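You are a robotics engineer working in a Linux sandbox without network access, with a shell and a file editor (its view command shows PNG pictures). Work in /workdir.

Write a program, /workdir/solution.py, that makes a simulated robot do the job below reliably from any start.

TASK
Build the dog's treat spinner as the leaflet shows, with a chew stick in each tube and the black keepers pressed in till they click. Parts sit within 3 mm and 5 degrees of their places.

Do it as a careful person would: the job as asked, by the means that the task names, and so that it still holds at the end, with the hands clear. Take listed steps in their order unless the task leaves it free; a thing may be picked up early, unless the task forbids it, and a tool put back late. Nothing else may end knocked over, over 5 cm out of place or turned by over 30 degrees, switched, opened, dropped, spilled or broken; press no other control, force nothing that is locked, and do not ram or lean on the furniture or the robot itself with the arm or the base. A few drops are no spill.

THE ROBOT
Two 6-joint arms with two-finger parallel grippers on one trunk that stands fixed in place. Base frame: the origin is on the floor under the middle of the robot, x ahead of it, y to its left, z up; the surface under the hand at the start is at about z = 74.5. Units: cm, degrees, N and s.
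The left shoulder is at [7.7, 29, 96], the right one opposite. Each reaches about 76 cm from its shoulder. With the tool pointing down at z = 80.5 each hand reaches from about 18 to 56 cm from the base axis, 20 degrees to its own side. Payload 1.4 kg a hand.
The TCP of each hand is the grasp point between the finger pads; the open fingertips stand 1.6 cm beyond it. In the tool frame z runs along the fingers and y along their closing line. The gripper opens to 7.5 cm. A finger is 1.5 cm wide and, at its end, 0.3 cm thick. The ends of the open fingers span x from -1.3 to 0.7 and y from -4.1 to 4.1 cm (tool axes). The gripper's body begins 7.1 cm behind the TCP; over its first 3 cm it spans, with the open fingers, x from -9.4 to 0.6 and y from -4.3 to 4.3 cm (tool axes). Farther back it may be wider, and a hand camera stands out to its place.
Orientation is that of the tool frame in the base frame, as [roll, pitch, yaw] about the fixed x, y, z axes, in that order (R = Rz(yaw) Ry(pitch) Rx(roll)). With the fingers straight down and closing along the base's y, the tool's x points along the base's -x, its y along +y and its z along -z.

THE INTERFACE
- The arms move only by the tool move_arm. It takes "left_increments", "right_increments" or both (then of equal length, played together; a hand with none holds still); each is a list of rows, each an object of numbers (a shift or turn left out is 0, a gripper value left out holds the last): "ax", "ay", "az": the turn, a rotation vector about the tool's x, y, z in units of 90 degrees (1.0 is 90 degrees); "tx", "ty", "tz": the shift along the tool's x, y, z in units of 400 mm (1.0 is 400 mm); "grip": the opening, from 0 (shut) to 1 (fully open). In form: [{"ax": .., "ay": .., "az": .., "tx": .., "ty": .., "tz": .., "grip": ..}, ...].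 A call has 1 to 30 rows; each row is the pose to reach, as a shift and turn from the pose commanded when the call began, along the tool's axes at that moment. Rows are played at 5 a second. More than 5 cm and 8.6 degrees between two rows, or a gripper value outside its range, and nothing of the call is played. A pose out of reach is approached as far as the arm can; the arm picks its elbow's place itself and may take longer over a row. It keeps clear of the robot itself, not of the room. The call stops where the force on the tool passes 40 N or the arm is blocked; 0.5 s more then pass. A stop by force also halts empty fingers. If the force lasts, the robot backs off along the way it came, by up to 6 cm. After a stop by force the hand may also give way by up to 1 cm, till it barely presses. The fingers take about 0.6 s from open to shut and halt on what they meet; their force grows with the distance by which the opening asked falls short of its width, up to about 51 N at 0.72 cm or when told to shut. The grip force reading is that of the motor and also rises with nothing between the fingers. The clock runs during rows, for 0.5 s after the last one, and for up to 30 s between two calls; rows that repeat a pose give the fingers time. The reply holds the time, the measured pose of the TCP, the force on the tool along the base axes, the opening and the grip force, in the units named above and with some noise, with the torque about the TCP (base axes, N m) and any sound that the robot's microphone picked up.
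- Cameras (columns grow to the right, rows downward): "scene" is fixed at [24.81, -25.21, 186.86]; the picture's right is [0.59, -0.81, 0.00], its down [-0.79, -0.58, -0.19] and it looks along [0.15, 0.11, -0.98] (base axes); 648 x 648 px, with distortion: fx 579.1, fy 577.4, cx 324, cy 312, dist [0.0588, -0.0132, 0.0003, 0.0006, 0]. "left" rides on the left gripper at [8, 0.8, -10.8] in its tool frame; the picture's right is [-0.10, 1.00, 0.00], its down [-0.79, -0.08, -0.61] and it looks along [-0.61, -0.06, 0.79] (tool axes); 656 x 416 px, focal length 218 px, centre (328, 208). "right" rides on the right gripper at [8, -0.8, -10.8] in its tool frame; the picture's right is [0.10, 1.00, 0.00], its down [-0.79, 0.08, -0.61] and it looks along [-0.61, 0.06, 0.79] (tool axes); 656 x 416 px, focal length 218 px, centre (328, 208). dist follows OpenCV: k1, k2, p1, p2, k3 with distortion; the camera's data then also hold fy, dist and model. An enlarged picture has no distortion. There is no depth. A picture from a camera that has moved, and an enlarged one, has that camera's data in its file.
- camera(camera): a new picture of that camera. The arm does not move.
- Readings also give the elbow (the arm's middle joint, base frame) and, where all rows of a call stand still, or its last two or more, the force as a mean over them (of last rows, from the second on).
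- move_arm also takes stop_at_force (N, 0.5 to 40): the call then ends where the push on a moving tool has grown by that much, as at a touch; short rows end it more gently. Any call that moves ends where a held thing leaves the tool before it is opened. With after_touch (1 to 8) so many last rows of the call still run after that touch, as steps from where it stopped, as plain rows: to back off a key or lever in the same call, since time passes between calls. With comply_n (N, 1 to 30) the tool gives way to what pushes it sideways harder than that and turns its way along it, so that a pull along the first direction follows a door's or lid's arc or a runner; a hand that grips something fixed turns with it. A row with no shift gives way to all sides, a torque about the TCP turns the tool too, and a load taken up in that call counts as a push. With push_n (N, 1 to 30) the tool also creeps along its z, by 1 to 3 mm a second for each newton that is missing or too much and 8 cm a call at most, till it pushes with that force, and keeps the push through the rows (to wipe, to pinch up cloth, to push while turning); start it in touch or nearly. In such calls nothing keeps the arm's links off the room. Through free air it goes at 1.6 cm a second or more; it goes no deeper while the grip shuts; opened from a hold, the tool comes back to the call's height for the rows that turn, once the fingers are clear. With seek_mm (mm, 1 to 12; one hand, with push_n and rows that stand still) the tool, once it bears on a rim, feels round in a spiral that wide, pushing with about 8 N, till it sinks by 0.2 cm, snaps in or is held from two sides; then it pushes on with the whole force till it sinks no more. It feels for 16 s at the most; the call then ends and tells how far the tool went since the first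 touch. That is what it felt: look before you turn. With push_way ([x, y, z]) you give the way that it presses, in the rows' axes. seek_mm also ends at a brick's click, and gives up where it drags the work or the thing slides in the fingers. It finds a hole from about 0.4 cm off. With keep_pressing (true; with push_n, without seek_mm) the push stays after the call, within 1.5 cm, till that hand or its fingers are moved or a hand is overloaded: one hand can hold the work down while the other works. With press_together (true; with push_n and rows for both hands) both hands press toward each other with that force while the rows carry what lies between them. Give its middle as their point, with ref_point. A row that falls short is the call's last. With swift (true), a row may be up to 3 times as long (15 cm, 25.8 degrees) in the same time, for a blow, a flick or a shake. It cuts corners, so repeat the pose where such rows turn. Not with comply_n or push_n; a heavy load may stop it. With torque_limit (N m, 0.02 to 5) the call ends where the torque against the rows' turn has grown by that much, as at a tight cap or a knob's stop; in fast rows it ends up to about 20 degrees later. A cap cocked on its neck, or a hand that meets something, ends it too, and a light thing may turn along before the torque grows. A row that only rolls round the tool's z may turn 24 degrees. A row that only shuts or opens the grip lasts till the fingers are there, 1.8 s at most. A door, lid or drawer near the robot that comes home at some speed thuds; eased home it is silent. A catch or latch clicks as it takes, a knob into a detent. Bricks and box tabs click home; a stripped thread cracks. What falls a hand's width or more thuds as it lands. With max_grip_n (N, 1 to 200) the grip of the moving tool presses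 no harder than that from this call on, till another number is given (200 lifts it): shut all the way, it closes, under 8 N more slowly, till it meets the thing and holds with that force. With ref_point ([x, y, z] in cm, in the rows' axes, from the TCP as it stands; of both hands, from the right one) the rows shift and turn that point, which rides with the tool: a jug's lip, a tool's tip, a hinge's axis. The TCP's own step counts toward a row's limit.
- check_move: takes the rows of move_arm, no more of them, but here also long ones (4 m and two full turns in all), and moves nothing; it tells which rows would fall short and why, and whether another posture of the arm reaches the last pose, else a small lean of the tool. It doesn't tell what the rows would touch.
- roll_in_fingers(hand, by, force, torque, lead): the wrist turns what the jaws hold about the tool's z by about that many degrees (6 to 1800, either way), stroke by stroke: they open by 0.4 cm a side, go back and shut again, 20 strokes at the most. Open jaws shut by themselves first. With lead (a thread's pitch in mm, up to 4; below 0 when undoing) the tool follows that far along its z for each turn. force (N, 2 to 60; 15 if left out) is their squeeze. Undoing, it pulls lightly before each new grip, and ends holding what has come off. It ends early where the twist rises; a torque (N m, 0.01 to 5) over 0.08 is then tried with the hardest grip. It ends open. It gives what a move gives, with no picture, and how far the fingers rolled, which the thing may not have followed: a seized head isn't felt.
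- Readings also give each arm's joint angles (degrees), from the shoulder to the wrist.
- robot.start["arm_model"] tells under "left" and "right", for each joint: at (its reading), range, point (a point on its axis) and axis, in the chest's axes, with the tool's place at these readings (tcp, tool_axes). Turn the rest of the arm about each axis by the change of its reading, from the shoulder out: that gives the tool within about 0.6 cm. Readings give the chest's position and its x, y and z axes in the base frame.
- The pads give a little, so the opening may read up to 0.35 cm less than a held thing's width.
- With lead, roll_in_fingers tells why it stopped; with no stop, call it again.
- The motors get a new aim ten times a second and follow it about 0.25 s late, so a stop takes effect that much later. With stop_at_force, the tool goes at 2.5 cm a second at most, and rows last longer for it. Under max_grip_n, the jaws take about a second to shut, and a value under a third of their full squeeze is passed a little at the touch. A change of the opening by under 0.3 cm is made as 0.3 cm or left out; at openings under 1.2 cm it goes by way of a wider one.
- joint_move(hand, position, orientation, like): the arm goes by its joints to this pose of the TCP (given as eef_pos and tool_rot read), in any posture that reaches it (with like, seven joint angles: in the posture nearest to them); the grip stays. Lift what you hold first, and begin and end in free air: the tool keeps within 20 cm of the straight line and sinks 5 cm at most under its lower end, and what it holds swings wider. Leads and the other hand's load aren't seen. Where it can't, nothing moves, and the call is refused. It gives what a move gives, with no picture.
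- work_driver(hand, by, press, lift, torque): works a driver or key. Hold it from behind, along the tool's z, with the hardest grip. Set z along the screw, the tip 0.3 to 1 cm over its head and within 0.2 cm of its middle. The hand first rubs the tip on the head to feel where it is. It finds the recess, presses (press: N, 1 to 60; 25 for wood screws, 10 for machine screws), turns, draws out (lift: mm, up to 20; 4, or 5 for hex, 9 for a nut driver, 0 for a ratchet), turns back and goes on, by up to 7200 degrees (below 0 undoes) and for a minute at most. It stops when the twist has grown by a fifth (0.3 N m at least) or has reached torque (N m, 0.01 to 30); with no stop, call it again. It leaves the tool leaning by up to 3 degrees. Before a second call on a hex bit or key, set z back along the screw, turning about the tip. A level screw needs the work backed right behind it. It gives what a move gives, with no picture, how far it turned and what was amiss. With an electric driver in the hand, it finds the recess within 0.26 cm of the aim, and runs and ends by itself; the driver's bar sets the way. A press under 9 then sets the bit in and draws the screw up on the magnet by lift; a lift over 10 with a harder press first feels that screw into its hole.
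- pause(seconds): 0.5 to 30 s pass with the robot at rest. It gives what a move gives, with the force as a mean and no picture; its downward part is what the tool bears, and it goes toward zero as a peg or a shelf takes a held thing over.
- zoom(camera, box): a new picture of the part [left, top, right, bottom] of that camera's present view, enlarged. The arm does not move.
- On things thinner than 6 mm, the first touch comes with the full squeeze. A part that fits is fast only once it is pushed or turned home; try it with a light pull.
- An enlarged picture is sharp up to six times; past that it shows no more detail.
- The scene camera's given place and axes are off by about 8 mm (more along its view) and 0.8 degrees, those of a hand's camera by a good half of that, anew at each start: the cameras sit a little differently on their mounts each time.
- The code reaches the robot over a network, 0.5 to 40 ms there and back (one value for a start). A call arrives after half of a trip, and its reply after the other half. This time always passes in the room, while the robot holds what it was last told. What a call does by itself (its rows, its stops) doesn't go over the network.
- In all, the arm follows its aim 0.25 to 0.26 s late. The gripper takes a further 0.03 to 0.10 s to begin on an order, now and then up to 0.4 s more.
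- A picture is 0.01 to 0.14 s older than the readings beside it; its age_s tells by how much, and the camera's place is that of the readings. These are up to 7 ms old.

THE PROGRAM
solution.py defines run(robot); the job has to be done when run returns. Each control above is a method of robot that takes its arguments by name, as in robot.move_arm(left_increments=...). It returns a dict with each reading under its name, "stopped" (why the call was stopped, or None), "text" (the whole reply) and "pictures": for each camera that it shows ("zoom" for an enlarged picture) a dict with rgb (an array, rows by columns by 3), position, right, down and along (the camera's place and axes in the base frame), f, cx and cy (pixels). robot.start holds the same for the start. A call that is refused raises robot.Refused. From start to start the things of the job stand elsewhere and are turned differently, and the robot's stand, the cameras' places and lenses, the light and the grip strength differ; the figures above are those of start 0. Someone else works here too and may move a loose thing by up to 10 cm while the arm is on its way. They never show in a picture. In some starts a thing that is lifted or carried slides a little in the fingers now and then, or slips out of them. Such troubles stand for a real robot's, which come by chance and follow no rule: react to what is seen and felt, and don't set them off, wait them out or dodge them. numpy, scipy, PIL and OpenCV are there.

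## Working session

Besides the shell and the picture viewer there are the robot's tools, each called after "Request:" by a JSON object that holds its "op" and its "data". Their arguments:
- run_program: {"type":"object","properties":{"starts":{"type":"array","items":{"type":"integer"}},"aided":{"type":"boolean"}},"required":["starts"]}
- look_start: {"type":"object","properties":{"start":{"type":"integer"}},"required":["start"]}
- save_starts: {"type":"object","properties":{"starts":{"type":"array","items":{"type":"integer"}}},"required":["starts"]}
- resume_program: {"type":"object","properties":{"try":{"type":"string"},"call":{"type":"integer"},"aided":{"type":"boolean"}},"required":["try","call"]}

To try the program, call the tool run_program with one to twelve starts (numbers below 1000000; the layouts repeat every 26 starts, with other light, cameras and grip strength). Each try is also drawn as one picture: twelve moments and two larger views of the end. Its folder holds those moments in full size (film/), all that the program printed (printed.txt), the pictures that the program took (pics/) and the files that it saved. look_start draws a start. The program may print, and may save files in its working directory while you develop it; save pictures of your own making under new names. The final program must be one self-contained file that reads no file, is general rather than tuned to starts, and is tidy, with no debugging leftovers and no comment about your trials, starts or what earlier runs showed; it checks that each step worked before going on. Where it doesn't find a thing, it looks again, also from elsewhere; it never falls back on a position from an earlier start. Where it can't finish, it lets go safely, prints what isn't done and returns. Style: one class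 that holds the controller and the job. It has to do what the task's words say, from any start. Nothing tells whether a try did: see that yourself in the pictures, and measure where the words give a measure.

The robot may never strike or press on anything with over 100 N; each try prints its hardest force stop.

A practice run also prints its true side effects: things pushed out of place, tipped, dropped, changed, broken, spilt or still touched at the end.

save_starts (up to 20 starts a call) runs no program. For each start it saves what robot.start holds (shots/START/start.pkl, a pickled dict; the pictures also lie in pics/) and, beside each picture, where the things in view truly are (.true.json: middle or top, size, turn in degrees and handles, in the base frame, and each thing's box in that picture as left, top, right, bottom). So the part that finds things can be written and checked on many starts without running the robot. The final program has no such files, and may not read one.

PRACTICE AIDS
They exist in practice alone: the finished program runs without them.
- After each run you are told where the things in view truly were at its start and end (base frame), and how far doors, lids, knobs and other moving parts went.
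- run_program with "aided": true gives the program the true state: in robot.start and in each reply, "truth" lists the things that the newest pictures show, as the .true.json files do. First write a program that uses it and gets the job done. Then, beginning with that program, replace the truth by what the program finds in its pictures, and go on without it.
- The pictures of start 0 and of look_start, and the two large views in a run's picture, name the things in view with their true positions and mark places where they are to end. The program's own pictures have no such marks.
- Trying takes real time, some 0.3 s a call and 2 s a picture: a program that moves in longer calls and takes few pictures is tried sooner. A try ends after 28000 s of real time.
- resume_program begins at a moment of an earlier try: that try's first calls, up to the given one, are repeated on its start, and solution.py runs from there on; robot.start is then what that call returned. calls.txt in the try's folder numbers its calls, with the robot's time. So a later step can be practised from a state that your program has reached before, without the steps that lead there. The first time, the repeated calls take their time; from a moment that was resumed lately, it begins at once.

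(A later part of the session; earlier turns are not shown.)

```bash
cd /workdir && cat src/30_vision.py src/35_spot.py
```

```text
# ---------------------------------------------------------------- pictures

EDGE_BINS = 12


def camera_pose(picture):
    R = Rotation.from_matrix(np.array([picture["right"], picture["down"], picture["along"]]).T)
    return pose(R.as_matrix(), picture["position"])


def make_tile(picture, view):
    """Edges of one enlarged picture: as a list to search, and as distance maps for each direction."""
    rgb = cv2.GaussianBlur(picture["rgb"].astype(np.float32), (0, 0), 0.9)
    tile = Record(view=view, f=picture["f"], centre=np.array([picture["cx"], picture["cy"]]) - 0.5, rgb=rgb,
                  free=np.ones(rgb.shape[:2], np.uint8), maps=None)
    for piece in view.blinds:
        piece = piece[piece[:, 2] > 1]
        if len(piece) > 2:
            outline = cv2.convexHull(np.int32(piece[:, :2] / piece[:, 2:] * tile.f + tile.centre))
            cv2.fillConvexPoly(tile.free, outline, 0)
            cv2.polylines(tile.free, [outline], True, 0, int(3 + tile.f * 0.02))
    tile.free[[0, 1, -2, -1]] = tile.free[:, [0, 1, -2, -1]] = 0
    tone = cv2.transform(np.sqrt(rgb + 4), np.float32([[0.33, 0.34, 0.33], [0.7, 0, -0.7], [-0.4, 0.8, -0.4]]))
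    gx, gy = cv2.Scharr(tone, -1, 1, 0, scale=1 / 32), cv2.Scharr(tone, -1, 0, 1, scale=1 / 32)
    xx, yy, xy = (cv2.transform(g, np.ones((1, 3), np.float32)) for g in (gx * gx, gy * gy, gx * gy))
    power, angle = cv2.cartToPolar(xx - yy, 2 * xy)
    power, angle = np.sqrt(power), angle / 2
    dx, dy = cv2.polarToCart(power * 1000, angle)
    floor = max(60, 2500 * np.median(power[::4, ::4]))
    v, u = np.nonzero(cv2.Canny(np.int16(dx), np.int16(dy), floor, 1.7 * floor, L2gradient=True) & tile.free)
    tile.pixels, tile.angles = np.c_[u, v], angle[v, u]
    step = np.c_[np.cos(tile.angles), np.sin(tile.angles)]
    step = np.rint(step / np.abs(step).max(1, keepdims=True, initial=1e-6)).astype(int)
    before, here, after = (power[v + k * step[:, 1], u + k * step[:, 0]] for k in (-1, 0, 1))
    peak = np.clip((after - before) / np.maximum(4 * here - 2 * (after + before), 1e-6), -0.5, 0.5)
    tile.edges = tile.pixels + peak[:, None] * step
    tile.tree = cKDTree(np.vstack([edge_keys(tile.edges, tile.angles), np.full(4, 1e5)]))
    return tile


def make_view(T, picture, blinds=()):
    """What a camera sees from the pose T, past the blinds (convex pieces in its own frame)."""
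    view = Record(T=T, blinds=blinds)
    view.tiles = [make_tile(picture, view)]
    return view


def edge_keys(uv, angle):
    return np.c_[uv, 5 * np.cos(2 * angle), 5 * np.sin(2 * angle)]


def distance_maps(tile):
    """For each direction, the distance in pixels to the nearest edge that runs about that way."""
    if tile.maps is None:
        tile.maps = np.empty((EDGE_BINS,) + tile.free.shape, np.float32)
        for k in range(EDGE_BINS):
            u, v = tile.pixels[np.cos(2 * (tile.angles - k * np.pi / EDGE_BINS)) > np.cos(32 * DEG)].T
            blank = np.ones(tile.free.shape, np.uint8)
            blank[v, u] = 0
            tile.maps[k] = cv2.distanceTransform(blank, cv2.DIST_L2, 3)
    return tile.maps


def project(tile, points, ways=None):
    """Pixels of points given in the camera's frame and, with ways, the angles of their edges' normals."""
    xy = points[..., :2] / np.maximum(points[..., 2:], 0.01)
    uv = xy * tile.f + tile.centre
    if ways is None:
        return uv
    along = ways[..., :2] - xy * ways[..., 2:]
    return uv, np.arctan2(along[..., 0], -along[..., 1])


def pixel_index(tile, uv):
    rows, columns = tile.free.shape
    return (np.clip(uv[..., 1] + 0.5, 0, rows - 1).astype(np.int32),
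            np.clip(uv[..., 0] + 0.5, 0, columns - 1).astype(np.int32))


def hidden(points, eye, things):
    """Which points are out of the eye's sight behind any of the things."""
    blocked = np.zeros(len(points), bool)
    for thing in things:
        back = inverse(thing.T)
        local = apply(back, points)
        rays = apply(back, [eye]) - local
        reach = np.linalg.norm(rays, axis=1)
        rays /= reach[:, None]
        for solid in thing.shape.solids:
            offset = solid.centre - local
            ahead = np.maximum((offset * rays).sum(1), 0)
            k = np.flatnonzero(~blocked & ((offset ** 2).sum(1) - ahead ** 2 < solid.radius ** 2))
            if len(k):
                slope = rays[k] @ solid.planes[:, :3].T + 1e-12
                cut = -(local[k] @ solid.planes[:, :3].T + solid.planes[:, 3] + 0.02) / slope
                enter = np.where(slope < 0, cut, 0).max(1).clip(0)
                blocked[k] = enter < np.minimum(np.where(slope > 0, cut, np.inf).min(1), reach[k])
    return blocked


def visible_edges(thing, eye):
    """Points and directions of a thing's edges that face the eye, and which of them form its outline."""
    shape = thing.shape
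    sight = unit(apply(inverse(thing.T), [eye]) - shape.points)
    a, b = ((face * sight).sum(1) for face in shape.faces)
    keep = (a * b < 0) | (shape.crease & (np.minimum(a, b) > 0.1))
    return apply(thing.T, shape.points[keep]), shape.ways[keep] @ thing.T[:3, :3].T, (a * b < 0)[keep]


def sightings(thing, views, screens):
    """For each tile, the edge points of a thing that it should show past the screening things."""
    found, screens = [], [thing] + [other for other in screens if other is not thing]
    for view in views:
        points, ways, outline = visible_edges(thing, view.T[:3, 3])
        local = apply(inverse(view.T), points)
        shown = np.array([tile.free[pixel_index(tile, project(tile, local))] > 0 for tile in view.tiles])
        k = np.flatnonzero(shown.any(0))
        shown[:, k[hidden(points[k], view.T[:3, 3], screens)]] = False
        shown[0] &= ~shown[1:].any(0)
        found += [Record(tile=tile, points=points[s], ways=ways[s], outline=outline[s], blur=thing.shape.blur)
                  for tile, s in zip(view.tiles, shown) if s.sum() > 5]
    return found


def edge_match(seen, motions, slack, most=60):
    """For each motion, how near the moved edge points come to edges; slack (cm) is what counts as near."""
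    total, count = np.zeros(len(motions)), 0
    for s in seen:
        stride = len(s.points) // most + 1
        M = (inverse(s.tile.view.T) @ motions).astype(np.float32)
        local = apply(M, np.float32(s.points[::stride]))
        uv, angle = project(s.tile, local, np.float32(s.ways[::stride]) @ np.swapaxes(M[:, :3, :3], 1, 2))
        index = pixel_index(s.tile, uv)
        away = distance_maps(s.tile)[(np.rint(angle * (EDGE_BINS / np.pi)).astype(int) % EDGE_BINS,) + index]
        near = np.maximum(1 - away / (2 + slack * s.tile.f / np.maximum(local[..., 2], 1)), 0)
        total = total + np.where(s.tile.free[index], near, 0.3).mean(1) * len(s.points)
        count += len(s.points)
    return total / max(count, 1)


def search_motion(seen, pivot, cov, slack, rng, tries=400, rounds=6, most=60):
    """The motion within cov that best lays the points on edges, by a narrowing random search."""
    mean, scatter, stiffness = np.zeros(6), cov, np.linalg.inv(cov)
    for width in np.geomspace(slack, slack / 4, rounds):
        v = np.vstack([mean, rng.multivariate_normal(mean, scatter, tries, method="cholesky")])
        merit = edge_match(seen, twist(v, pivot), width, most) - 0.003 * ((v @ stiffness) * v).sum(1)
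        best = v[np.argsort(-merit)[:tries // 16]]
        mean = best[0]
        scatter = 0.5 * (best - mean).T @ (best - mean) / len(best) + 0.08 * scatter
    return mean


def nearest_edges(tile, uv, angle, limit):
    """How many pixels, along its normal, each edge point lies from a like edge (at most limit)."""
    k = tile.tree.query(edge_keys(uv, angle), distance_upper_bound=limit.max() + 2)[1].clip(max=len(tile.edges))
    offset = tile.tree.data[k, :2] - uv
    return np.clip(offset[:, 0] * np.cos(angle) + offset[:, 1] * np.sin(angle), -limit, limit)


def refine_motion(seen, pivot, cov, v, slack):
    """Least-squares fit of the motion v. Returns it and its covariance."""
    stiffness = np.linalg.inv(cov)
    for width in (slack, slack, slack / 2, slack / 2, slack / 4, slack / 8, 0, 0):
        normal, pull, motion = stiffness.copy(), -stiffness @ v, twist(v, pivot)
        for s in seen:
            tile, R = s.tile, s.tile.view.T[:3, :3]
            points = apply(motion, s.points)
            local = (points - tile.view.T[:3, 3]) @ R
            uv, angle = project(tile, local, s.ways @ motion[:3, :3].T @ R)
            scale = tile.f / np.maximum(local[:, 2], 5)
            limit = 1.5 + (width + s.blur) * scale
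            miss = nearest_edges(tile, uv, angle, limit)
            across = np.c_[np.cos(angle), np.sin(angle)]
            slope = np.c_[across, -(across * (uv - tile.centre)).sum(1) / tile.f] @ R.T * scale[:, None]
            J = np.c_[slope, np.cross(points - pivot - v[:3], slope)]
            weight = (1 - (miss / limit) ** 2) ** 2 / (1.2 ** 2 + (3 * s.blur * scale) ** 2)
            normal += (J.T * weight) @ J
            pull += J.T @ (weight * miss)
        v = v + np.linalg.solve(normal, pull)
    return v, np.linalg.inv(normal)


def edge_share(seen):
    """The share of edge points that lie on edges, beyond what clutter explains. Creases may well not show."""
    found, wanted = 0.0, 8.0
    for s in seen:
        local = apply(inverse(s.tile.view.T), s.points)
        uv, angle = project(s.tile, local, s.ways @ s.tile.view.T[:3, :3])
        limit = 1.1 + s.blur * s.tile.f / np.maximum(local[:, 2], 5)
        aside = np.c_[np.cos(angle), np.sin(angle)] * (2 + 2 * limit[:, None])
        before, hit, after = (np.abs(nearest_edges(s.tile, uv + k * aside, angle, limit)) < limit for k in (-1, 0, 1))
        chance = 0.35 * (before.sum() + after.sum())
        found += hit.sum() - chance
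        wanted += np.where(hit | s.outline, 1, 0.35).sum() - chance
    return max(found, 0) / max(wanted, 8)


def fit_pose(thing, views, screens, cov, slack, rng=None, tries=300):
    """Move a thing, within cov, to where the views show it (with rng: by a search). Returns its edge share there."""
    start, pivot, v = thing.T, thing.T[:3, 3], np.zeros(6)
    for searching in [True] * bool(rng) + [False, False]:
        seen, back = sightings(thing, views, screens), inverse(twist(v, pivot))
        for s in seen:
            s.points, s.ways = apply(back, s.points), s.ways @ back[:3, :3].T
        if searching:
            v = search_motion(seen, pivot, cov, slack, rng, tries)
        else:
            v = refine_motion(seen, pivot, cov, v, slack)[0]
        thing.T, slack = twist(v, pivot) @ start, slack / 2
    return edge_share(sightings(thing, views, screens))


# ---------------------------------------------------------------- spotting parts

# Ranges of warmth, greenness and brightness: logarithms of colours, taken against the board's mat.
COLOURS = {"wood": ((0.42, 0.04, -0.9), (1.2, 0.24, 2)), "black": ((0.1, -0.06, -4), (0.75, 0.08, 0.15)),
           "brown": ((1.1, -0.14, -2), (2.3, 0.11, 0.1)), "red": ((0.5, -2, -2), (3, -0.16, 2)),
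           "yellow": ((0.8, 0.3, -2), (4, 2, 2)), "blue": ((-3, -0.3, -2), (-0.3, 0.3, 2))}
KIT = {"post": ["wood"] * 4, "tube": ["red", "yellow", "blue"], "keeper": ["black"] * 4, "stick": ["brown"] * 3}
CELL = np.array([0.4, 0.4, 0.8])


def has_colour(rgb, mat, colour):
    tone = np.log((rgb + 8) / (mat + 8)) @ np.array([[1, 0, -1], [-0.5, 1, -0.5], [1 / 3] * 3]).T
    return ((tone > COLOURS[colour][0]) & (tone < COLOURS[colour][1])).all(-1)


def colours_at(points, view, screens):
    """The colours of those points that the view's wide picture shows."""
    tile = view.tiles[0]
    index = pixel_index(tile, project(tile, apply(inverse(view.T), points)))
    return tile.rgb[index][(tile.free[index] > 0) & ~hidden(points, view.T[:3, 3], screens)]


def colour_share(part, views, screens):
    """How much of a part shows its colour."""
    points, others = apply(part.T, part.shape.core), [thing for thing in screens if thing is not part]
    hits = np.concatenate([has_colour(colours_at(points, view, others), view.mat, part.colour) for view in views])
    return hits.sum() / max(len(hits), 1)


def nearest_views(views, T):
    return sorted(views, key=lambda view: np.linalg.norm(view.T[:3, 3] - T[:3, 3]))[:4]


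def resting_turns(kind):
    """Orientations in which a loose part may be found."""
    def spun(step, end, *tilts):
        return [rot(2, yaw * DEG) @ rot(1, b * DEG) @ rot(0, a * DEG) for a, b in tilts for yaw in np.arange(0, end, step)]

    upright = spun(15, 180, (0, 0), (180, 0))
    if kind == "post":
        return upright + spun(7.5, 360, (66, 0), (78, 0), (90, 0), (102, 0), (114, 0), (0, 90))
    if kind == "keeper":
        return upright + spun(15, 360, (65, 0), (90, 0), (115, 0), (90, 25), (90, -25), (0, 30), (0, 90))
    lying = spun(7.5, 360, (0, 78), (0, 90), (0, 102))
    return upright + lying if kind == "tube" else upright[:1] + lying


def look_alikes(kind):
    """Turns of a part that leave its bulk where it is."""
    if kind == "post":
        return [twist(np.r_[0, 0, z, 0, np.pi, 0], np.zeros(3)) for z in (0, 1.6)] + [shift(1.6 * Z), shift(-1.6 * Z), *pose(rot(2, np.array([-50, -25, 25, 50]) * DEG))]
    if kind == "keeper":
        return [twist(np.r_[0, 0, 0, a * DEG, 0, 0], 0.5 * Z) for a in range(45, 360, 45)]
    spins = [pose(rot(2, a * DEG) @ rot(1, b * DEG)) for a in range(0, 180, 20) for b in (0, 180)]
    return spins[1:] if kind == "tube" else []


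def evidence(views, low, high, colours, known):
    """A grid of cells over a region, holding what the views show there: level edges by direction, then colours."""
    cells = np.float32(np.stack(np.meshgrid(*map(np.arange, low, high, CELL), indexing="ij"), -1))
    points = cells.reshape(-1, 3)
    ways = rot(2, np.arange(EDGE_BINS) * np.pi / EDGE_BINS) @ X
    total, count = np.zeros((len(points), EDGE_BINS + len(colours)), np.float32), np.full(len(points), 0.3, np.float32)
    for view in views:
        local = apply(np.float32(inverse(view.T)), points)
        steep = np.flatnonzero(local @ view.T[2, :3] < -0.75 * np.linalg.norm(local, axis=1))
        for tile in view.tiles:
            v, u = pixel_index(tile, project(tile, local[steep]))
            shown = tile.free[v, u] > 0
            if not shown.any():
                continue
            k, weight = steep[shown], 0.3 if tile is view.tiles[0] else 1.0
            rows, columns = np.mgrid[1:tile.free.shape[0]:2, 1:tile.free.shape[1]:2][..., None]
            rays = np.stack(np.broadcast_arrays(columns - tile.centre[0], rows - tile.centre[1], tile.f), -1)
            angle = project(tile, np.float32(rays), np.float32(ways @ view.T[:3, :3]))[1]
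            away = distance_maps(tile)[np.rint(angle * (EDGE_BINS / np.pi)).astype(int) % EDGE_BINS, rows, columns]
            near = np.maximum(1 - away * np.median(local[k, 2]) / (0.6 * tile.f), 0)
            layers = np.dstack([near] + [has_colour(tile.rgb[1::2, 1::2], view.mat, colour) for colour in colours])
            total[k] += np.float32(weight * layers)[v[shown] // 2, u[shown] // 2]
            count[k] += weight
    total /= count[:, None]
    for thing in known:
        for block in thing.shape.blocks:
            solid = convex(apply(thing.T, block))
            k = np.flatnonzero(((points > solid.corners.min(0)) & (points < solid.corners.max(0))).all(1))
            total[k[outside(solid, points[k]) < -0.15], EDGE_BINS:] = -1
    return np.ascontiguousarray(np.int16(200 * total).reshape(cells.shape[:3] + (-1,)).transpose(3, 2, 0, 1))


def likely_poses(kind, edges, colour, low):
    """Poses at which a part's outline from above and its colour match the evidence, the best first."""
    turns, rim = resting_turns(kind), 17
    _, levels, nx, ny = edges.shape
    best, choice = np.zeros((2, nx - 2 * rim, ny - 2 * rim)), np.zeros((2, nx - 2 * rim, ny - 2 * rim, 2), int)
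    for n, R in enumerate(turns):
        part = Record(shape=SHAPES[kind], T=pose(R))
        points, ways, _ = visible_edges(part, 100 * Z)
        keep = (np.abs(ways[:, 2]) < 0.7) & ~hidden(points, 100 * Z, [part])
        keep &= points[:, 2] > points[:, 2].max() - 6.5
        bins = np.rint(np.arctan2(ways[keep, 1], ways[keep, 0]) * EDGE_BINS / np.pi).astype(int) % EDGE_BINS
        core, heights = apply(part.T, part.shape.core), apply(part.T, part.shape.corners)[:, 2] / CELL[2]
        samples = [(edges[bins[k]], points[keep][k]) for k in np.linspace(0, len(bins) - 1, 42).astype(int)]
        samples += [(colour, core[k]) for k in np.linspace(0, len(core) - 1, 18).astype(int)]
        first = int(np.ceil(-heights.min()))
        last = min(first + 9, levels - int(np.ceil(heights.max())))
        score = np.zeros((last - first,) + best.shape[1:], np.int16)
        for layer, point in samples:
            i, j, k = np.rint(point / CELL).astype(int)
            score += layer[first + k:last + k, rim + i:nx - rim + i, rim + j:ny - rim + j]
        top, upright = score.max(0) / (200 * len(samples)), int(abs(R[2, 2]) > 0.8)
        better = top > best[upright]
        best[upright, better] = top[better]
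        choice[upright, better] = np.c_[np.full(better.sum(), n), first + score[:, better].argmax(0)]
    while best.max() > 0.3:
        at = upright, i, j = np.unravel_index(best.argmax(), best.shape)
        n, k = choice[at]
        yield best[at], pose(turns[n], low + CELL * (i + rim, j + rim, k))
        best[upright, max(i - 4, 0):i + 5, max(j - 4, 0):j + 5] = 0


def overlap(part, others):
    """How deep (cm) a part's core lies in the table or in other things."""
    core = apply(part.T, part.shape.core)
    depth = TABLE_TOP + 0.3 - core[:, 2].mean()
    for other in others:
        local = apply(inverse(other.T), core)
        for hollow in other.shape.hollows:
            local = local[outside(hollow, local) > 0.1]
        depth = max([depth] + [-outside(solid, local).min(initial=1) for solid in other.shape.solids])
    return depth
```

```bash
cd /workdir && cat src/40_robot.py src/50_see.py
```

```text
# ---------------------------------------------------------------- the job

class SpinnerBuilder:
    """Drives the two arms and their cameras through the whole assembly."""

    GRIP_FORCE = {"post": 200, "keeper": 200, "tube": 30, "stick": 20}
    SURVEY_LINES = (-4, 7, -13, -1, 14, -9)
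    PLAY = np.r_[[0.12] * 3, [0.3 * DEG] * 3]

    def __init__(self, robot):
        self.robot = robot
        self.rng = np.random.default_rng(0)
        self.board = Record(kind="board", shape=SHAPES["board"], T=np.eye(4))
        self.base = Record(kind="base", shape=SHAPES["base"], T=np.eye(4))
        self.parts, self.doubted = [], []
        self.clicks = self.surveys = self.stalls = 0
        self.moving = None
        self.seats = {kind: seats(kind) for kind in ("post", "tube", "keeper", "stick")}
        self.arms = [Record(name=name, first=7 + 18 * k, held=None, mat=np.full(3, 110.0)) for k, name in enumerate(SIDE)]
        self.read(robot.start)
        for arm in self.arms:
            arm.mount = inverse(arm.reading) @ camera_pose(robot.start["pictures"][arm.name])
            arm.command, arm.command_doubt = arm.reading, spread(0.03, 0.05)
        # A Kalman filter holds where the board lies (x, y, z, yaw), where the base lies on it (x, y, yaw) and,
        # for each arm, the errors of its joint readings, the error of its camera's mount and its present play.
        per_arm = np.r_[np.array([1, 1, 2, 1.5, 1.8, 2.2]) * DEG, [0.4] * 3, [0.5 * DEG] * 3, self.PLAY]
        self.state = np.r_[ARM_LENGTH, 0, TABLE_HEIGHT - TABLE_TOP, np.zeros(40)]
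        self.cov = np.diag(np.r_[0, 0, 0.5, 0, 0.1, 0.1, 0.3 * DEG, per_arm, per_arm] ** 2)

    # ------------------------------------------------------------ where the arms are

    def read(self, reply):
        self.reply = reply
        self.clicks += any(line.startswith("heard") and ("snap" in line or "click" in line) for line in reply["text"].splitlines())
        for arm in self.arms:
            R = Rotation.from_euler("xyz", reply[arm.name + "_tool_rot"], degrees=True).as_matrix()
            arm.reading = pose(R, reply[arm.name + "_eef_pos"])
            arm.opening = reply[arm.name + "_gripper_width"]
            arm.force = np.array(reply[arm.name + "_force"])
            arm.q = solve_arm(arm.name, arm.reading)[0]
            if arm.held:
                arm.held.T = self.tool(arm) @ arm.hold

    def stand(self, state=None):
        """Pose of the robot's base frame."""
        state = self.state if state is None else state
        return inverse(pose(rot(2, state[3]), state[:3]))

    @staticmethod
    def base_pose(state):
        return pose(rot(2, state[6]), (state[4], state[5], 0))

    def unsettle(self, shifts):
        """Allow for the base, and a little for the board, having been pushed by about that many cm."""
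        self.cov[:7, :7] += np.diag((shifts * np.array([0.2, 0.2, 0, 0.3 * DEG, 1, 1, 4 * DEG])) ** 2)

    def things(self, ignored=None):
        return [thing for thing in [self.board, self.base] + self.parts if thing is not ignored]

    def tool(self, arm, q=None, state=None):
        """True pose of the tool when the joints read q."""
        state = self.state if state is None else state
        errors, _, play = state[arm.first:arm.first + 18].reshape(3, 6)
        T = arm_frames(arm.name, (arm.q if q is None else q) + errors)[-1]
        return self.stand(state) @ T @ twist(play, -8 * Z)

    def mount(self, arm, state=None):
        state = self.state if state is None else state
        return twist(state[arm.first + 6:arm.first + 12], arm.mount[:3, 3]) @ arm.mount

    def camera(self, arm, state=None):
        return self.tool(arm, state=state) @ self.mount(arm, state)

    def joints_for(self, arm, T):
        """Joint readings that put the tool truly at T, and their margin in degrees."""
        errors, _, play = self.state[arm.first:arm.first + 18].reshape(3, 6)
        q, margin = solve_arm(arm.name, inverse(self.stand()) @ T @ inverse(twist(play, -8 * Z)))
        return q - errors, np.minimum(margin, joint_margin(q - errors))

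    def loosen(self, arm, distance):
        """The farther an arm goes, the less is known of its play."""
        keep, k = np.exp(-0.02 - distance / 20), np.arange(arm.first + 12, arm.first + 18)
        self.state[k] *= keep
        self.cov[k] *= keep
        self.cov[:, k] *= keep
        self.cov[k, k] += (1 - keep ** 2) * self.PLAY ** 2

    # ------------------------------------------------------------ moving

    def send(self, arm, rows, **options):
        """One call of move_arm. Raises InterruptedError if it is stopped or the held part is gone."""
        self.moving, before = arm, arm.reading
        self.read(self.robot.move_arm(**{arm.name + "_increments": rows}, **options))
        self.loosen(arm, np.dot(apart(arm.reading, before), (1, 20)))
        if self.reply["stopped"]:
            arm.command, arm.command_doubt = arm.reading, spread(0.5, 1.0)
            raise InterruptedError(self.reply["stopped"])

    def drive(self, arm, joints, opening=None, in_touch=False, **options):
        """Play a list of joint readings as rows."""
        for first in range(0, len(joints), 30):
            chunk, rows = arm_frames(arm.name, np.array(joints[first:first + 30]))[-1], []
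            for D in inverse(arm.command) @ chunk:
                values = np.r_[Rotation.from_matrix(D[:3, :3]).as_rotvec() / (90 * DEG), D[:3, 3] / 40]
                rows.append(dict(zip(("ax", "ay", "az", "tx", "ty", "tz"), values.tolist())))
            if opening is not None:
                rows[0]["grip"] = float(np.clip(opening / FULL_OPENING, 0, 1))
            self.send(arm, rows, **options)
            self.follow_command(arm, chunk[-1], in_touch)
            if arm.held and arm.opening < EMPTY_OPENING:
                raise InterruptedError(f"the {arm.held.kind} has slipped out")

    @staticmethod
    def follow_command(arm, command, in_touch):
        """Keep track of the pose that rows start from; in free air the readings scatter around it."""
        carry, way = np.eye(6), command[:3, 3] - arm.command[:3, 3]
        carry[:3, 3:] = np.cross(way, np.eye(3))
        doubt = carry @ arm.command_doubt @ carry.T + spread(0.01, 0.02)
        gain = doubt @ np.linalg.inv(doubt + spread(0.08, 0.25) * (1 + np.linalg.norm(way) / 5)) * (not in_touch)
        arm.command = twist(gain @ difference(arm.reading, command), command[:3, 3]) @ command
        arm.command_doubt = doubt - gain @ doubt

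    def grip(self, arm, opening, **options):
        self.send(arm, [{"grip": float(np.clip(opening / FULL_OPENING, 0, 1))}] * 2, **options)

    def slide(self, arm, T, step=1.5, **options):
        """Move the tool to T in a straight line, step cm a row."""
        start = self.tool(arm, solve_arm(arm.name, arm.command)[0])
        v = difference(T, start)
        count = int(max(np.linalg.norm(v[:3]) / step, np.linalg.norm(v[3:]) / (4 * DEG))) + 1
        shares = np.r_[np.arange(1, count + 1) / (count + 0.25), 1]
        self.drive(arm, self.joints_for(arm, twist(shares[:, None] * v, start[:3, 3]) @ start)[0], **options)

    def bear(self, arm, poses, point, force):
        """Take the tool through the poses, aimed so far past them that it exerts a force at a point (in its own frame).

        The joints give way unevenly, so an aim straight below would also push sideways.
        """
        errors = self.state[arm.first:arm.first + 6]
        joints = [q + joint_torques(arm.name, q + errors, point, force) / JOINT_STIFFNESS
                  for q in self.joints_for(arm, np.reshape(poses, (-1, 4, 4)))[0]]
        self.drive(arm, self.rows_between(arm, [solve_arm(arm.name, arm.command)[0]] + joints, 0.5), in_touch=True)

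    def rows_between(self, arm, corners, step=3.5):
        """Joint readings along straight lines in joint space, spaced as rows may be."""
        rows = []
        for a, b in zip(corners, corners[1:]):
            T = arm_frames(arm.name, np.linspace(a, b, 13))[-1]
            moves = np.linalg.norm(np.diff(T[:, :3, 3], axis=0), axis=1)
            turns = np.linalg.norm(np.diff(T[:, :3, :3], axis=0), axis=(1, 2)) / np.sqrt(2) / DEG
            rows += list(np.linspace(a, b, int(12 * np.maximum(moves, turns / 2.1).max() / step) + 2)[1:])
        return np.array(rows)

    def room_along(self, arm, joints, obstacles, opening, horizon):
        """Least room of the arm, the hand and what it holds at each of the joint readings."""
        T = self.tool(arm, joints)
        balls = hand_balls(round(opening, 1), 0)
        if arm.held:
            skin = apply(arm.hold, arm.held.shape.skin)
            balls = np.vstack([balls, np.c_[skin, np.full(len(skin), 0.1)]])
        links, radii = arm_balls(arm.name, joints)
        centres = np.concatenate([apply(T, balls[:, :3]), apply(self.stand(), links)], 1)
        return clearance(centres, np.r_[balls[:, 3], radii], obstacles, horizon).min(1)

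    def route(self, arm, goal, opening):
        """A short, roomy way through joint space to the goal, or None.

        It comes as the rows before and after the place where the fingers go to the opening, short ones where it is tight.
        """
        obstacles, start, wanted = self.obstacles(arm.held), arm.q, 2.5
        at_ends = np.r_[self.room_along(arm, start[None], obstacles, arm.opening, wanted),
                        self.room_along(arm, goal[None], obstacles, opening, wanted)]
        ends = self.tool(arm, np.array([start, goal]))

        def raised(q, T):
            options = [[]]
            for height in (4, 8, 12, 17):
                above, margin = self.joints_for(arm, shift(height * Z) @ T)
                options += [[above]] * int(margin > 1) + [[q - height * DEG * np.array([0, 1.6, 0, 0, 0, 0])]]
            return options + [[q - np.array([0, 15, 25, 0, 0, 0]) * DEG], [q - np.array([0, 40, 0, 0, 0, 0]) * DEG]]

        ways = [np.clip([start, *a, *b, goal], np.minimum(JOINT_LOW, start), np.maximum(JOINT_HIGH, start))
                for a in raised(start, ends[0]) for b in raised(goal, ends[1])]
        ways.sort(key=lambda way: np.linalg.norm(np.diff(way, axis=0) * (4, 4, 3, 2, 2, 1), axis=1).sum())
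        best, least = None, -1.8
        for way in ways:
            joints = np.vstack([start, self.rows_between(arm, way, 1.2)])
            gone = np.linalg.norm(self.tool(arm, joints)[:, None, :3, 3] - ends[:, :3, 3], axis=2)
            needed = (at_ends - 0.4 + 0.15 * gone).min(1).clip(max=wanted)
            room = after = self.room_along(arm, joints, obstacles, arm.opening, wanted)
            if opening != arm.opening:
                after = self.room_along(arm, joints, obstacles, opening, wanted)
            k = np.argmax(np.minimum(room, after))
            room = np.r_[room[:k + 1], after[k + 1:]]
            spare = (room - needed).min()
            if spare > least and (room > np.minimum(needed, 0.3)).all() and after[k] > min(room[k] - 0.01, 0.3):
                time = np.cumsum(np.interp(room, (1.3, wanted), (1, 0.34))).astype(int)
                kept = np.diff(time, prepend=-1) > 0
                best, least = ([*joints[:k][kept[:k]], joints[k]], [*joints[k:][kept[k:]], goal]), spare
                if spare > -0.01:
                    break
        return best

    def travel(self, arm, goal, opening=None):
        """Go through free air to the joint readings goal, with the other arm out of the way."""
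        if goal is not REST[arm.name]:
            self.rest(self.other(arm))
        same = opening is None or abs(opening - arm.opening) < 0.3
        for _ in range(3):
            legs = self.route(arm, goal, arm.opening if same else opening)
            if legs and same:
                return self.drive(arm, legs[0] + legs[1])
            if legs:
                self.drive(arm, legs[0][1:])
                return self.drive(arm, 3 * legs[0][-1:] + legs[1], opening)
            self.rise(arm, 5)
        raise InterruptedError("there is no clear way")

    def rise(self, arm, height):
        """Lift the tool along the faces of its fingers, as far as it can go up to height."""
        T = self.tool(arm)
        steps = shift(np.linspace(0, height, 6)[:, None] * unit(Z - T[2, 1] * T[:3, 1])) @ T
        self.slide(arm, steps[np.cumprod(self.joints_for(arm, steps[1:])[1] > -2).sum()])

    def other(self, arm):
        return self.arms[arm is self.arms[0]]

    def rest(self, arm):
        if np.abs(arm.q - REST[arm.name]).max() > 5 * DEG:
            self.travel(arm, REST[arm.name])

    # ------------------------------------------------------------ seeing

    def enlarged(self, camera, local=None):
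        """An enlarged picture around points given in the camera's frame, or else of its whole view."""
        lens = self.robot.start["pictures"][camera]
        size = np.array(lens["rgb"].shape[1::-1])
        middle = half = size / 2
        if local is not None:
            uv = (local[:, :2] / np.maximum(local[:, 2:], 1) * lens["f"] + (lens["cx"], lens["cy"])).clip(0, size)
            half = size / 2 * np.clip((np.ptp(uv, axis=0) / size).max(), 0.2, 0.5)
            middle = ((uv.min(0) + uv.max(0)) / 2).clip(half, size - half)
        corners = [round(float(v)) for v in (*(middle - half), *(middle + half))]
        return self.robot.zoom(camera=camera, box=corners)["pictures"]["zoom"]

    def hand_view(self, arm):
        """A wide picture from a hand's camera, with the hand itself masked."""
        picture = self.enlarged(arm.name)
        arm.reading = camera_pose(picture) @ inverse(arm.mount)
        arm.q = solve_arm(arm.name, arm.reading)[0]
        blinds = [apply(inverse(self.mount(arm)), piece) for piece in hand_pieces(arm.opening)]
        return make_view(self.camera(arm), picture, blinds)

    def learn(self, model, view, marks, screens, least=0.5):
        """Fit a view, whose pose is model(state), to things of known pose (marks), and tell the filter if it fits."""
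        def expected():
            return [s for thing in marks for s in sightings(thing, [view], screens)]

        here = model(self.state)
        H = np.array([difference(model(self.state + step), here) for step in 1e-4 * np.eye(len(self.state))]).T / 1e-4
        doubt = H @ self.cov @ H.T
        gain = self.cov @ H.T @ np.linalg.inv(doubt)
        slack = max(0.3, 0.7 * np.sqrt(np.trace(doubt[:3, :3])))
        best = None
        for tries in (0, 500, 500, 1500):
            state, view.T = self.state, here
            for again in (False, True):
                seen, eye, v = expected(), view.T[:3, 3], np.zeros(6)
                if tries and not again:
                    v = search_motion(seen, eye, doubt, slack, self.rng, tries, 8, 100)
                v, left = refine_motion(seen, eye, doubt, v, 0.2 if again else max(0.3, slack / 3))
                state = state - gain @ v
                view.T = model(state)
            share = edge_share(expected())
            if share > least:
                best, least = (state, self.cov - gain @ (doubt - left) @ gain.T), share
            if least > (0.8 if tries or slack < 0.4 else 1):
                break
        if best:
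            self.state, self.cov = best[0], (best[1] + best[1].T) / 2
        view.T = model(self.state)
        return least if best else 0.0

    def look(self, arm, *focuses):
        """A wide picture and one for each set of points, from a camera that is then located by the board."""
        view = self.hand_view(arm)
        for points in focuses:
            view.tiles.append(make_tile(self.enlarged(arm.name, apply(inverse(view.T), points)), view))
        view.fit = self.learn(lambda state: self.camera(arm, state), view, [self.board], self.things()), self.see_base(arm, view)
        if arm.held:
            arm.held.T = self.tool(arm) @ arm.hold
        mat = colours_at(MAT_POINTS, view, self.things())
        if len(mat) > 150 and view.T[2, 3] > 25:
            arm.mat = np.median(mat, 0)
        view.mat = arm.mat
        return view

    def see_base(self, arm, view):
        """Follow the base, which lies loose on the board, with all that is built on it."""
        share, cov = 0.0, self.cov.copy()
        marks = [self.base] + [part for part in self.parts if part.kind == "post" and part.done]
        shown = sum(len(s.points) for thing in marks for s in sightings(thing, [view], self.things()))
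        for shifts in (0, 1.0):
            if not share and shown > 60:
                self.unsettle(shifts)
                share = self.learn(lambda state: self.base.T @ inverse(self.base_pose(state)) @ self.camera(arm, state),
                                   view, marks, self.things(), 0.65)
        if not share:
            self.cov = cov
        view.T, self.base.T = self.camera(arm), self.base_pose(self.state)
        for seat in itertools.chain(*self.seats.values()):
            seat.T = self.base.T @ seat.on_base
            if seat.part:
                seat.part.T = seat.T
        return share

    def see_fingertips(self, arm):
        """Learn from the open fingertips' outline how the camera sits on the hand."""
        tips = Record(shape=fingertip_shape(), T=np.eye(4))
        view = make_view(self.mount(arm), self.enlarged(arm.name, apply(inverse(self.mount(arm)), 1.3 * tips.shape.corners)))
        return self.learn(lambda state: self.mount(arm, state), view, [tips], [])

    def viewpoint(self, arm, target, eye):
        """Joint readings, clear of everything, that bring the camera near eye with target in view beside the fingers."""
        obstacles, best = self.obstacles(arm.held), arm.q
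        for scatter in (70, 30, 14, 7, 3):
            q = best + scatter * DEG * self.rng.normal(size=(6000, 6))
            q = np.vstack([best, q[joint_margin(q) > 4]])
            C = self.tool(arm, q) @ self.mount(arm)
            sight = unit(apply(inverse(C), [target])[:, 0])
            cost = (np.linalg.norm(C[:, :3, 3] - eye, axis=1) / 5 + (sight[:, 0] / 0.45) ** 2
                    + ((np.arctan2(-sight[:, 1], sight[:, 2]) / DEG - 24) / 6) ** 2 + 0.5 * np.linalg.norm(q - arm.q, axis=1))
            top = np.argsort(cost)[:30]
            best = q[top[np.argmin(cost[top] - 20 * self.room_along(arm, q[top], obstacles, FULL_OPENING, 4.0))]]
        return best

    def look_from(self, target, offset, radius, arm=None):
        """Look at the region within radius of target from about target + offset, by default with the nearer arm."""
        eye = np.add(target, offset)
        arm = arm or self.arms[int(apply(inverse(self.stand()), [eye])[0, 1] < 0)]
        self.travel(arm, self.viewpoint(arm, target, eye), None if arm.held else FULL_OPENING)
        return self.look(arm, target + box(radius, radius, min(radius, 3)))

    def find_board(self, tolerance):
        """Search the table for the work board, with the scene camera or else with either hand's."""
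        grid = np.array(list(itertools.product(np.arange(-21, 22, 1.5), np.arange(-24, 25, 1.5), [0], [0], [0],
                                               np.arange(-20, 21, 2.5) * DEG)))
        for arm in [None] + self.arms:
            if arm:
                self.travel(arm, self.viewpoint(arm, np.zeros(3), np.array([-15, 8 * SIDE[arm.name], 45])))
                view, doubt = self.hand_view(arm), spread(1.0, 2.5)
            else:
                picture = self.enlarged("scene")
                view, doubt = make_view(self.stand() @ camera_pose(picture), picture), spread(1.2, 0.8)
            seen, fits = sightings(self.board, [view], []) + sightings(self.base, [view], []), []
            merit = np.concatenate([edge_match(seen, twist(some, np.zeros(3)), 1.2, 150) for some in np.array_split(grid, 8)])
            for _ in range(6):
                v = grid[np.argmax(merit)]
                merit[np.linalg.norm((grid - v) * (1, 1, 0, 0, 0, 30), axis=1) < 4] = 0
                guess = Record(shape=self.board.shape, T=twist(v, np.zeros(3)))
                fits.append((fit_pose(guess, [view], [], doubt, 1.2, self.rng), guess.T))
            share, T = max(fits, key=lambda fit: fit[0])
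            if share > 0.45:
                T = inverse(self.stand()) @ T
                if np.dot(apart(T, inverse(self.stand())), (1, 30)) > tolerance:
                    self.state[[0, 1, 3]] = T[0, 3], T[1, 3], np.arctan2(T[1, 0], T[0, 0])
                    self.cov[:4, :4] += np.diag([1.5, 1.5, 0, 1.5 * DEG]) ** 2
                return True
        return False
```

```bash
cd /workdir && cat src/60_find.py src/70_plan.py
```

```text
    # ------------------------------------------------------------ finding parts

    def judge(self, part, views, cov, slack, search=True):
        """Fit a part to the views. Returns how well (0 to 1) its edges, its colour and the room for it then agree."""
        others = self.things(part)
        share = fit_pose(part, views, others, cov, slack, self.rng if search else None)
        colour = colour_share(part, views, others) * (2 if part.kind == "tube" else 1)  # Tubes mirror what is near them.
        return share * min(0.3 + 0.8 * colour, 1) * np.clip(1 - 1.5 * overlap(part, others), 0, 1)

    def best_alike(self, part, views, merit):
        """Try the poses that look much like the part's present one, and keep the best."""
        start = best = part.T
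        for turn in look_alikes(part.kind):
            part.T = start @ turn
            other = self.judge(part, views, spread(0.3, 8), 0.4, False)
            if other > merit:
                best, merit = part.T, other
        part.T = best
        return self.judge(part, views, spread(0.3, 5), 0.2, False)

    def missing(self):
        """Kinds and colours of the parts whose places are not known."""
        wanted = collections.Counter((kind, colour) for kind in KIT for colour in KIT[kind])
        return wanted - collections.Counter((part.kind, part.colour) for part in self.parts)

    def spot_parts(self, views, low, high, floor):
        """Add the missing parts that the views show between the corners low and high (x, y), a little over floor."""
        low, high = np.r_[np.subtract(low, 7), floor], np.r_[np.add(high, 7), floor + 17.6]
        wanted = list(self.missing())
        layers = evidence(views, low, high, [colour for _, colour in wanted], self.things())
        for (kind, colour), layer in zip(wanted, layers[EDGE_BINS:]):
            doubtful = []
            tried = [(1, seat.T) for seat, _ in self.free_seats(kind) if seat.cost]
            for score, T in itertools.chain(tried, likely_poses(kind, layers[:EDGE_BINS], layer, low)):
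                part = Record(kind=kind, colour=colour, shape=SHAPES[kind], T=T, seat=None, done=False, checked=False, failed=[])
                if overlap(part, self.parts) > 0.3:
                    continue
                part.views = nearest_views(views, T)
                part.merit = self.judge(part, part.views, spread(0.4, (9, 9, 5)), 0.5)
                if part.merit > 0.35:
                    part.merit = self.best_alike(part, part.views, part.merit)
                self.note(kind, colour, round(score, 2), T[:3, 3].round(1), round(part.merit, 2), part.T[:3, 3].round(2), part.T[2, :3].round(2))
                (self.parts if part.merit > 0.72 else doubtful).append(part)
                if len(doubtful) > 12 or not self.missing()[kind, colour]:
                    break
            for part in sorted(doubtful, key=lambda part: -part.merit)[:6]:
                if self.missing()[kind, colour] and part.merit > 0.3:
                    part.merit = self.judge(part, part.views, spread(0.2, 4), 0.3)
                    if part.merit > 0.5:
                        self.parts.append(part)

    def track(self, part, views):
        """Follow a part in new views. Returns whether it is still about where it was."""
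        start = part.T
        for cov, slack, search in ((spread((0.2, 0.2, 0.1), (1, 1, 3)), 0.25, False), (spread(0.7, 10), 0.7, True)):
            part.T = start
            merit = self.judge(part, views, cov, slack, search)
            self.note("track", part.kind, round(merit, 2), difference(part.T, start) * [1, 1, 1, 57, 57, 57])
            if merit > 0.55:
                return True
        part.T = start
        return False

    def lose(self, part):
        print(f"The {part.kind} is not where it was.")
        self.parts = [other for other in self.parts if other is not part]
        self.doubted.append(part.T[:3, 3])
        if part.seat:
            part.seat.part = None

    def take_stock(self, views, low, high):
        """Find anew the loose parts between the corners low and high (x, y)."""
        for part in [part for part in self.parts if not part.seat and (part.T[:2, 3].clip(low, high) == part.T[:2, 3]).all()]:
            if not self.track(part, nearest_views(views, part.T)):
                self.lose(part)
        if self.missing():
            self.spot_parts(views, low, high, TABLE_TOP - 0.8)
        tops = [part.T[:2, 3] for part in self.parts if part.seat and np.abs(part.T[:2, 3].clip(low, high) - part.T[:2, 3]).max() < 4]
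        if self.missing() and tops:
            self.spot_parts(views, np.min(tops, 0) - 4, np.max(tops, 0) + 4, 11.2)
        if not self.missing():
            self.doubted.clear()

    def search_around(self, middle):
        """Look from three sides at the place where a part was last seen."""
        views = [self.look_from(np.r_[middle[:2], 1], offset, 15) for offset in ((-9, 0, 36), (4, 9, 36), (4, -9, 36))]
        self.take_stock(views, middle[:2] - 13, middle[:2] + 13)

    def survey(self, x):
        """Look at the whole length of the table, along a line at x."""
        for arm in self.arms:
            self.rest(arm)
        self.find_board(3.0 * bool(self.parts))
        views = []
        for k, y in enumerate(range(48, -49, -12)):
            views.append(self.look_from(np.array([x, y, 1]), (6 * (-1) ** k, 0, 38), 15))
            if abs(y) == 24:
                self.see_fingertips(self.arms[y < 0])
        self.take_stock(views, (x - 17, -60), (x + 22, 58))

    def note(self, *words):
        pass

    # ------------------------------------------------------------ planning

    def obstacles(self, ignored=None):
        """The table, the things on it, the leaflet, the robot's own plate and the room beyond the table's end."""
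        blocks = [box(200, 200, (-2, TABLE_TOP))]
        blocks += [apply(thing.T, block) for thing in self.things(ignored) for block in thing.shape.blocks]
        blocks += [np.vstack([box((17.5, 45), 30, (-1, 0)), box((31, 45), 30, (29, 30))]),
                   apply(self.stand(), box((-10, 16.5), 43, (85, 89.5))), box((-90, 0), (64, 120), (0, 15))]
        return [column(block) for block in blocks]

    def hand_costs(self, arm, T, width, ways, obstacles, gap=FINGER_GAP, least_margin=3.0, least_room=0.0):
        """How awkward tool poses are (inf: impossible), judged by reach, also ways off them, and by room."""
        cost = np.full(len(T), np.inf)
        k = np.flatnonzero(apply(T, [(8.6, 0, -12), (-9.4, 0, -5), (-4.4, 0, -16.6)])[..., 2].min(1) > TABLE_TOP)
        k = k[T[k, 2, 2] < 0.1]
        q, margin = self.joints_for(arm, T[k])
        for way in ways:
            keep = margin > least_margin
            k, q = k[keep], q[keep]
            margin = np.minimum(margin[keep], self.joints_for(arm, shift(way) @ T[k])[1] + 1.5)
        keep = margin > least_margin
        k, q, margin = k[keep], q[keep], margin[keep]
        for w in np.unique(width[k]):
            same = width[k] == w
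            balls = hand_balls(round(float(w), 1), gap)
            links, radii = arm_balls(arm.name, q[same])
            room = np.minimum(clearance(apply(np.float32(T[k[same]]), balls[:, :3]), balls[:, 3], obstacles),
                              clearance(apply(self.stand(), links), radii, obstacles))
            tight = 0.7 * (np.exp(-room.clip(-1) / 0.25) - np.exp(-4)).sum(1)
            cost[k[same]] = np.where(room.min(1) > least_room, tight + 3 * np.exp(-margin[same] / 4), np.inf)
        return cost

    def place_costs(self, spot, holds, obstacles, arms=None, **limits):
        """Cost of having a part at a place, for each arm (rows) and each way to hold it (columns)."""
        T = shift(spot.proud * Z) @ spot.T @ holds.T
        ways = [spot.way] + [spot.way * Z] * bool(spot.way[0])
        level = np.abs(T[:, 2, 1]) < 0.6
        cost = np.full((len(arms or self.arms), len(T)), np.inf)
        for row, arm in zip(cost, arms or self.arms):
            row[level] = self.hand_costs(arm, T[level], holds.width[level], ways, obstacles, **limits)
        if spot.entry:
            # To guide a part in, the camera has to look down on the place; to press it, the tool has to stand steep.
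            camera = T @ self.arms[0].mount
            sight = apply(inverse(camera), [np.r_[spot.T[:2, 3], BASE_TOP]])[:, 0]
            cost += np.interp(np.arctan2(-sight[:, 1], sight[:, 2]) / DEG, (30, 45, 60), (0, 5, 15))
            cost += np.interp(camera[:, 2, 3] - T[:, 2, 3], (0, 4), (15, 0))
            cost += spot.pressed * np.interp(-T[:, 2, 2], (0.3, 0.6, 0.8, 1), (8, 3, 1, 0))
        return cost + spot.cost

    def stations(self, part, obstacles):
        """Free places where a part can wait for another grasp: the racks' holes and level ground."""
        reach = {"post": 4.5, "keeper": 2.2, "tube": 2.4, "stick": 4.0}[part.kind]
        grid = np.array([(x, y, z) for z, half_x, half_y in ((0, 15.5, 39), (BASE_TOP, 6.5, 11.5))
                         for x in np.arange(-half_x + 1, min(half_x, 10), 1.0) for y in np.arange(-half_y, half_y, 1.0)])
        low, beside_holes = grid[:, 2] == 0, np.abs(grid[:, 0]) - 1.4
        grid[~low] = apply(self.base.T, grid[~low])
        room = clearance(grid[:, None] + 0.3 * Z, 0, [o for o in obstacles if o.high[2] > BASE_TOP + 0.1], 9.0).min(1)
        room[low] = clearance(grid[low, None], 0, obstacles[2:], 9.0).min(1)
        if part.kind != "post":
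            room[~low] = np.minimum(room[~low], beside_holes[~low])
        from_robot = apply(inverse(self.stand()), grid)
        merit = np.minimum(room, reach + 3) - 0.1 * np.abs(from_robot[:, 0] - 40) - 0.02 * np.abs(from_robot[:, 1])
        merit[room < 2.6] = -np.inf
        rests = {"post": [(rot(0, 90 * DEG), 0.9, 0)], "keeper": [(rot(0, 90 * DEG), 0.9, 0)],
                 "tube": [(np.eye(3), 4.75, 0), (rot(1, 90 * DEG), 1.9, 1)], "stick": [(rot(1, 90 * DEG), 1.0, 3)]}
        found = []
        for _ in range(10):
            k = np.argmax(merit)
            if merit[k] == -np.inf:
                break
            merit[np.linalg.norm((grid - grid[k]) * (1, 1, 3), axis=1) < 9] = -np.inf
            for R, height, cost in rests[part.kind]:
                yaws = np.arange(0, 180, 45) if R[2, 2] > 0.5 else np.arange(0, 360, 30 if R[2, 1] > 0.5 else 45)
                T = pose(rot(2, yaws * DEG) @ R, grid[k] + height * Z)
                around = [o for o in obstacles if o.high[2] > grid[k, 2] + 0.1]
                free = clearance(apply(T, part.shape.skin * 1.0) * (1, 1, 0), 0, around).min(1) > 0.6
                found += [place(one, cost, proud=0.08) for one in T[free]]
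        holes, height, depth = {"post": (POST_RACK, 4.6, 1.6), "keeper": (KEEPER_RACK, 0.2, 1.0),
                                "tube": ([], 0, 0), "stick": (CUPS, 4.8, 2.0)}[part.kind]
        others = obstacles[len(self.board.shape.blocks) + 1:]
        for hole in holes:
            T = shift(hole + height * Z)
            if clearance(apply(T[None], part.shape.skin), 0, others).min() > 0.4:
                found.append(place(T, 1.0, depth, 0.3, (0, 0, depth + 1.8)))
        return found

    def in_the_way(self, part, T, margin):
        """The other loose parts that come within margin of a part at the pose T, or lie over it."""
        skin = apply(T[None], part.shape.skin)
        return [other for other in self.parts if other is not part and not other.seat
                and clearance(skin, 0, [column(apply(other.T, other.shape.corners))], margin + 1).min() < margin]

    def plan(self, part, seat, aside=None):
        """The cheapest chain of grasps that brings a part to the seat, or else away from the points aside.

        Returns the first arm and grasp, the chain's cost, and all places with what it costs to go on from them.
        """
        obstacles, holds, step = self.obstacles(part), grasps(part.kind), 4.0
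        here = self.place_costs(place(part.T, way=(0, 0, 3.5)), holds, obstacles) + holds.cost + step
        here += 2 * step * len(self.in_the_way(part, shift(2 * Z) @ part.T, -0.2))
        for arm, T in part.failed:
            alike = np.abs(part.T @ holds.T - T)[:, :3] * (3, 3, 3, 1)
            here[int(arm is self.arms[1])] += step * np.exp(-alike.max((1, 2)))
        if not np.isfinite(here).any() or (aside is None and self.in_the_way(part, seat.T, 0.2)):
            return None

        def costs(spot):
            """The part may arrive in any of its like turns."""
            cost = self.place_costs(spot, holds, obstacles).reshape(2, len(like_turns(part.kind)), -1)
            return np.float32(np.tile(cost.min(1), cost.shape[1]))

        seat.cost, places = 0.0, [seat]
        if aside is not None:
            places = [spot for spot in self.stations(part, obstacles) if np.hypot(*(aside - spot.T[:3, 3]).T[:2]).min() > 13]
        onward, values = functools.reduce(np.minimum, map(costs, places), np.inf), np.zeros(len(places))
        if aside is None and (here + onward).min() > 2 * step + 1:
            waits = self.stations(part, obstacles)
            table, direct = np.array([costs(spot) for spot in waits]).reshape(len(waits), *onward.shape), onward
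            own = np.array([spot.cost for spot in waits])
            for _ in range(3):
                values = (table + onward + holds.cost).min((1, 2), initial=np.inf) + step - own
                onward = np.minimum(direct, (table + values[:, None, None]).min(0, initial=np.inf))
            places, values = places + waits, np.r_[0, values]
        total = here + onward
        row, k = np.unravel_index(np.argmin(total), total.shape)
        if not np.isfinite(total[row, k]):
            return None
        return Record(part=part, seat=seat, arm=self.arms[row], grasp=holds.T[k], width=holds.width[k],
                      cost=total[row, k], places=places, values=values, clicks=self.clicks)

    def choose_place(self, arm):
        """The best of the plan's places for the part as it now sits in the hand, and the like hold that goes with it."""
        part, plan, obstacles = arm.held, arm.plan, self.obstacles(arm.held)
        turns = like_turns(part.kind)
        holds = Record(T=turns @ inverse(arm.hold), width=np.full(len(turns), plan.width))
        best, least = (None, arm.hold), plan.cost + 12
        for k in np.argsort(plan.values):
            if plan.values[k] >= least:
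                break
            spot = plan.places[k]
            cost = self.place_costs(spot, holds, obstacles, [arm], least_margin=1.0, least_room=-0.25)[0]
            if cost.min() + plan.values[k] < least:
                best, least = (spot, inverse(holds.T[np.argmin(cost)])), cost.min() + plan.values[k]
        return best

    def useful_pushes(self, part, obstacles):
        """Pushes (contact point, shift, pose after it) that may leave a part easier to grasp, the best first."""
        holds, body, found = grasps(part.kind), convex(apply(part.T, part.shape.corners)), []
        extent = part.shape.corners.max(0)
        half_length = part.T[:3, np.argmax(extent)] * extent.max()
        shoulders = apply(self.stand(), [(6, 30 * side, 96) for side in SIDE.values()])[:, None, :2]
        for angle, length, share in itertools.product(np.arange(0, 360, 22.5), (3, 6), (-0.7, 0, 0.7)):
            ahead, inner = rot(2, angle * DEG) @ X, body.centre + share * half_length
            rear = body.planes[body.planes[:, :3] @ ahead < -0.01]
            depths = (rear[:, :3] @ inner + rear[:, 3]) / (rear[:, :3] @ ahead)
            if unit(rear[np.argmin(depths), :2]) @ ahead[:2] > -0.8:
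                continue
            poses = pushed(part, inner - depths.min() * ahead, length * ahead)
            room = clearance(apply(poses, part.shape.skin) + 0.25 * Z, 0, obstacles).min(1)
            far = np.linalg.norm(poses[:, :2, 3] - shoulders, axis=2).min(0).clip(48) + (TABLE_FRONT + 8 - poses[:, 0, 3]).clip(0) * 10
            grasp = np.min(self.place_costs(place(poses[-1]), holds, obstacles) + holds.cost)
            cost = min(grasp, 12) + 1.5 * (far[-1] - far[0]) - 3 * room[-1] - 10 * min(room.min() - min(room[0], 0), 0)
            if cost < 13:
                found.append((cost + self.rng.normal(), inner - depths.min() * ahead, length * ahead, poses[-1]))
        return [push[1:] for push in sorted(found, key=lambda push: push[0])]

    def plan_push(self, part):
        """An arm, its tool's pose beside a part, a useful shift and the part's pose after it, or None."""
        turns = np.array(list(itertools.product(range(0, 360, 30), range(0, 76, 15), range(0, 360, 30)))) * DEG
        R = rot(2, turns[:, 0]) @ rot(1, turns[:, 1]) @ rot(2, turns[:, 2]) @ POINT_DOWN
        obstacles, everything, shut = self.obstacles(part), self.obstacles(), np.zeros(len(R))
        ground = apply(part.T, part.shape.corners)[:, 2].min()
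        for (contact, way, after), height, gap in itertools.product(self.useful_pushes(part, obstacles), (-0.3, 0.4), (1.5, 0.8)):
            tip = np.minimum(contact, (np.inf, np.inf, ground + 2)) + height * Z - gap * unit(way)
            T, way = pose(R, tip - R @ FINGERTIP), way + (gap - 0.5) * unit(way)
            cost = np.array([self.hand_costs(arm, T, shut, [3 * Z], everything, 0) + turns[:, 1] + sum(
                self.hand_costs(arm, shift(share * way) @ T, shut, [3 * Z], obstacles, 0) for share in (0.35, 0.7, 1))
                for arm in self.arms])
            row, k = np.unravel_index(np.argmin(cost), cost.shape)
            if np.isfinite(cost[row, k]):
                return self.arms[row], T[k], way, after
        return None
```

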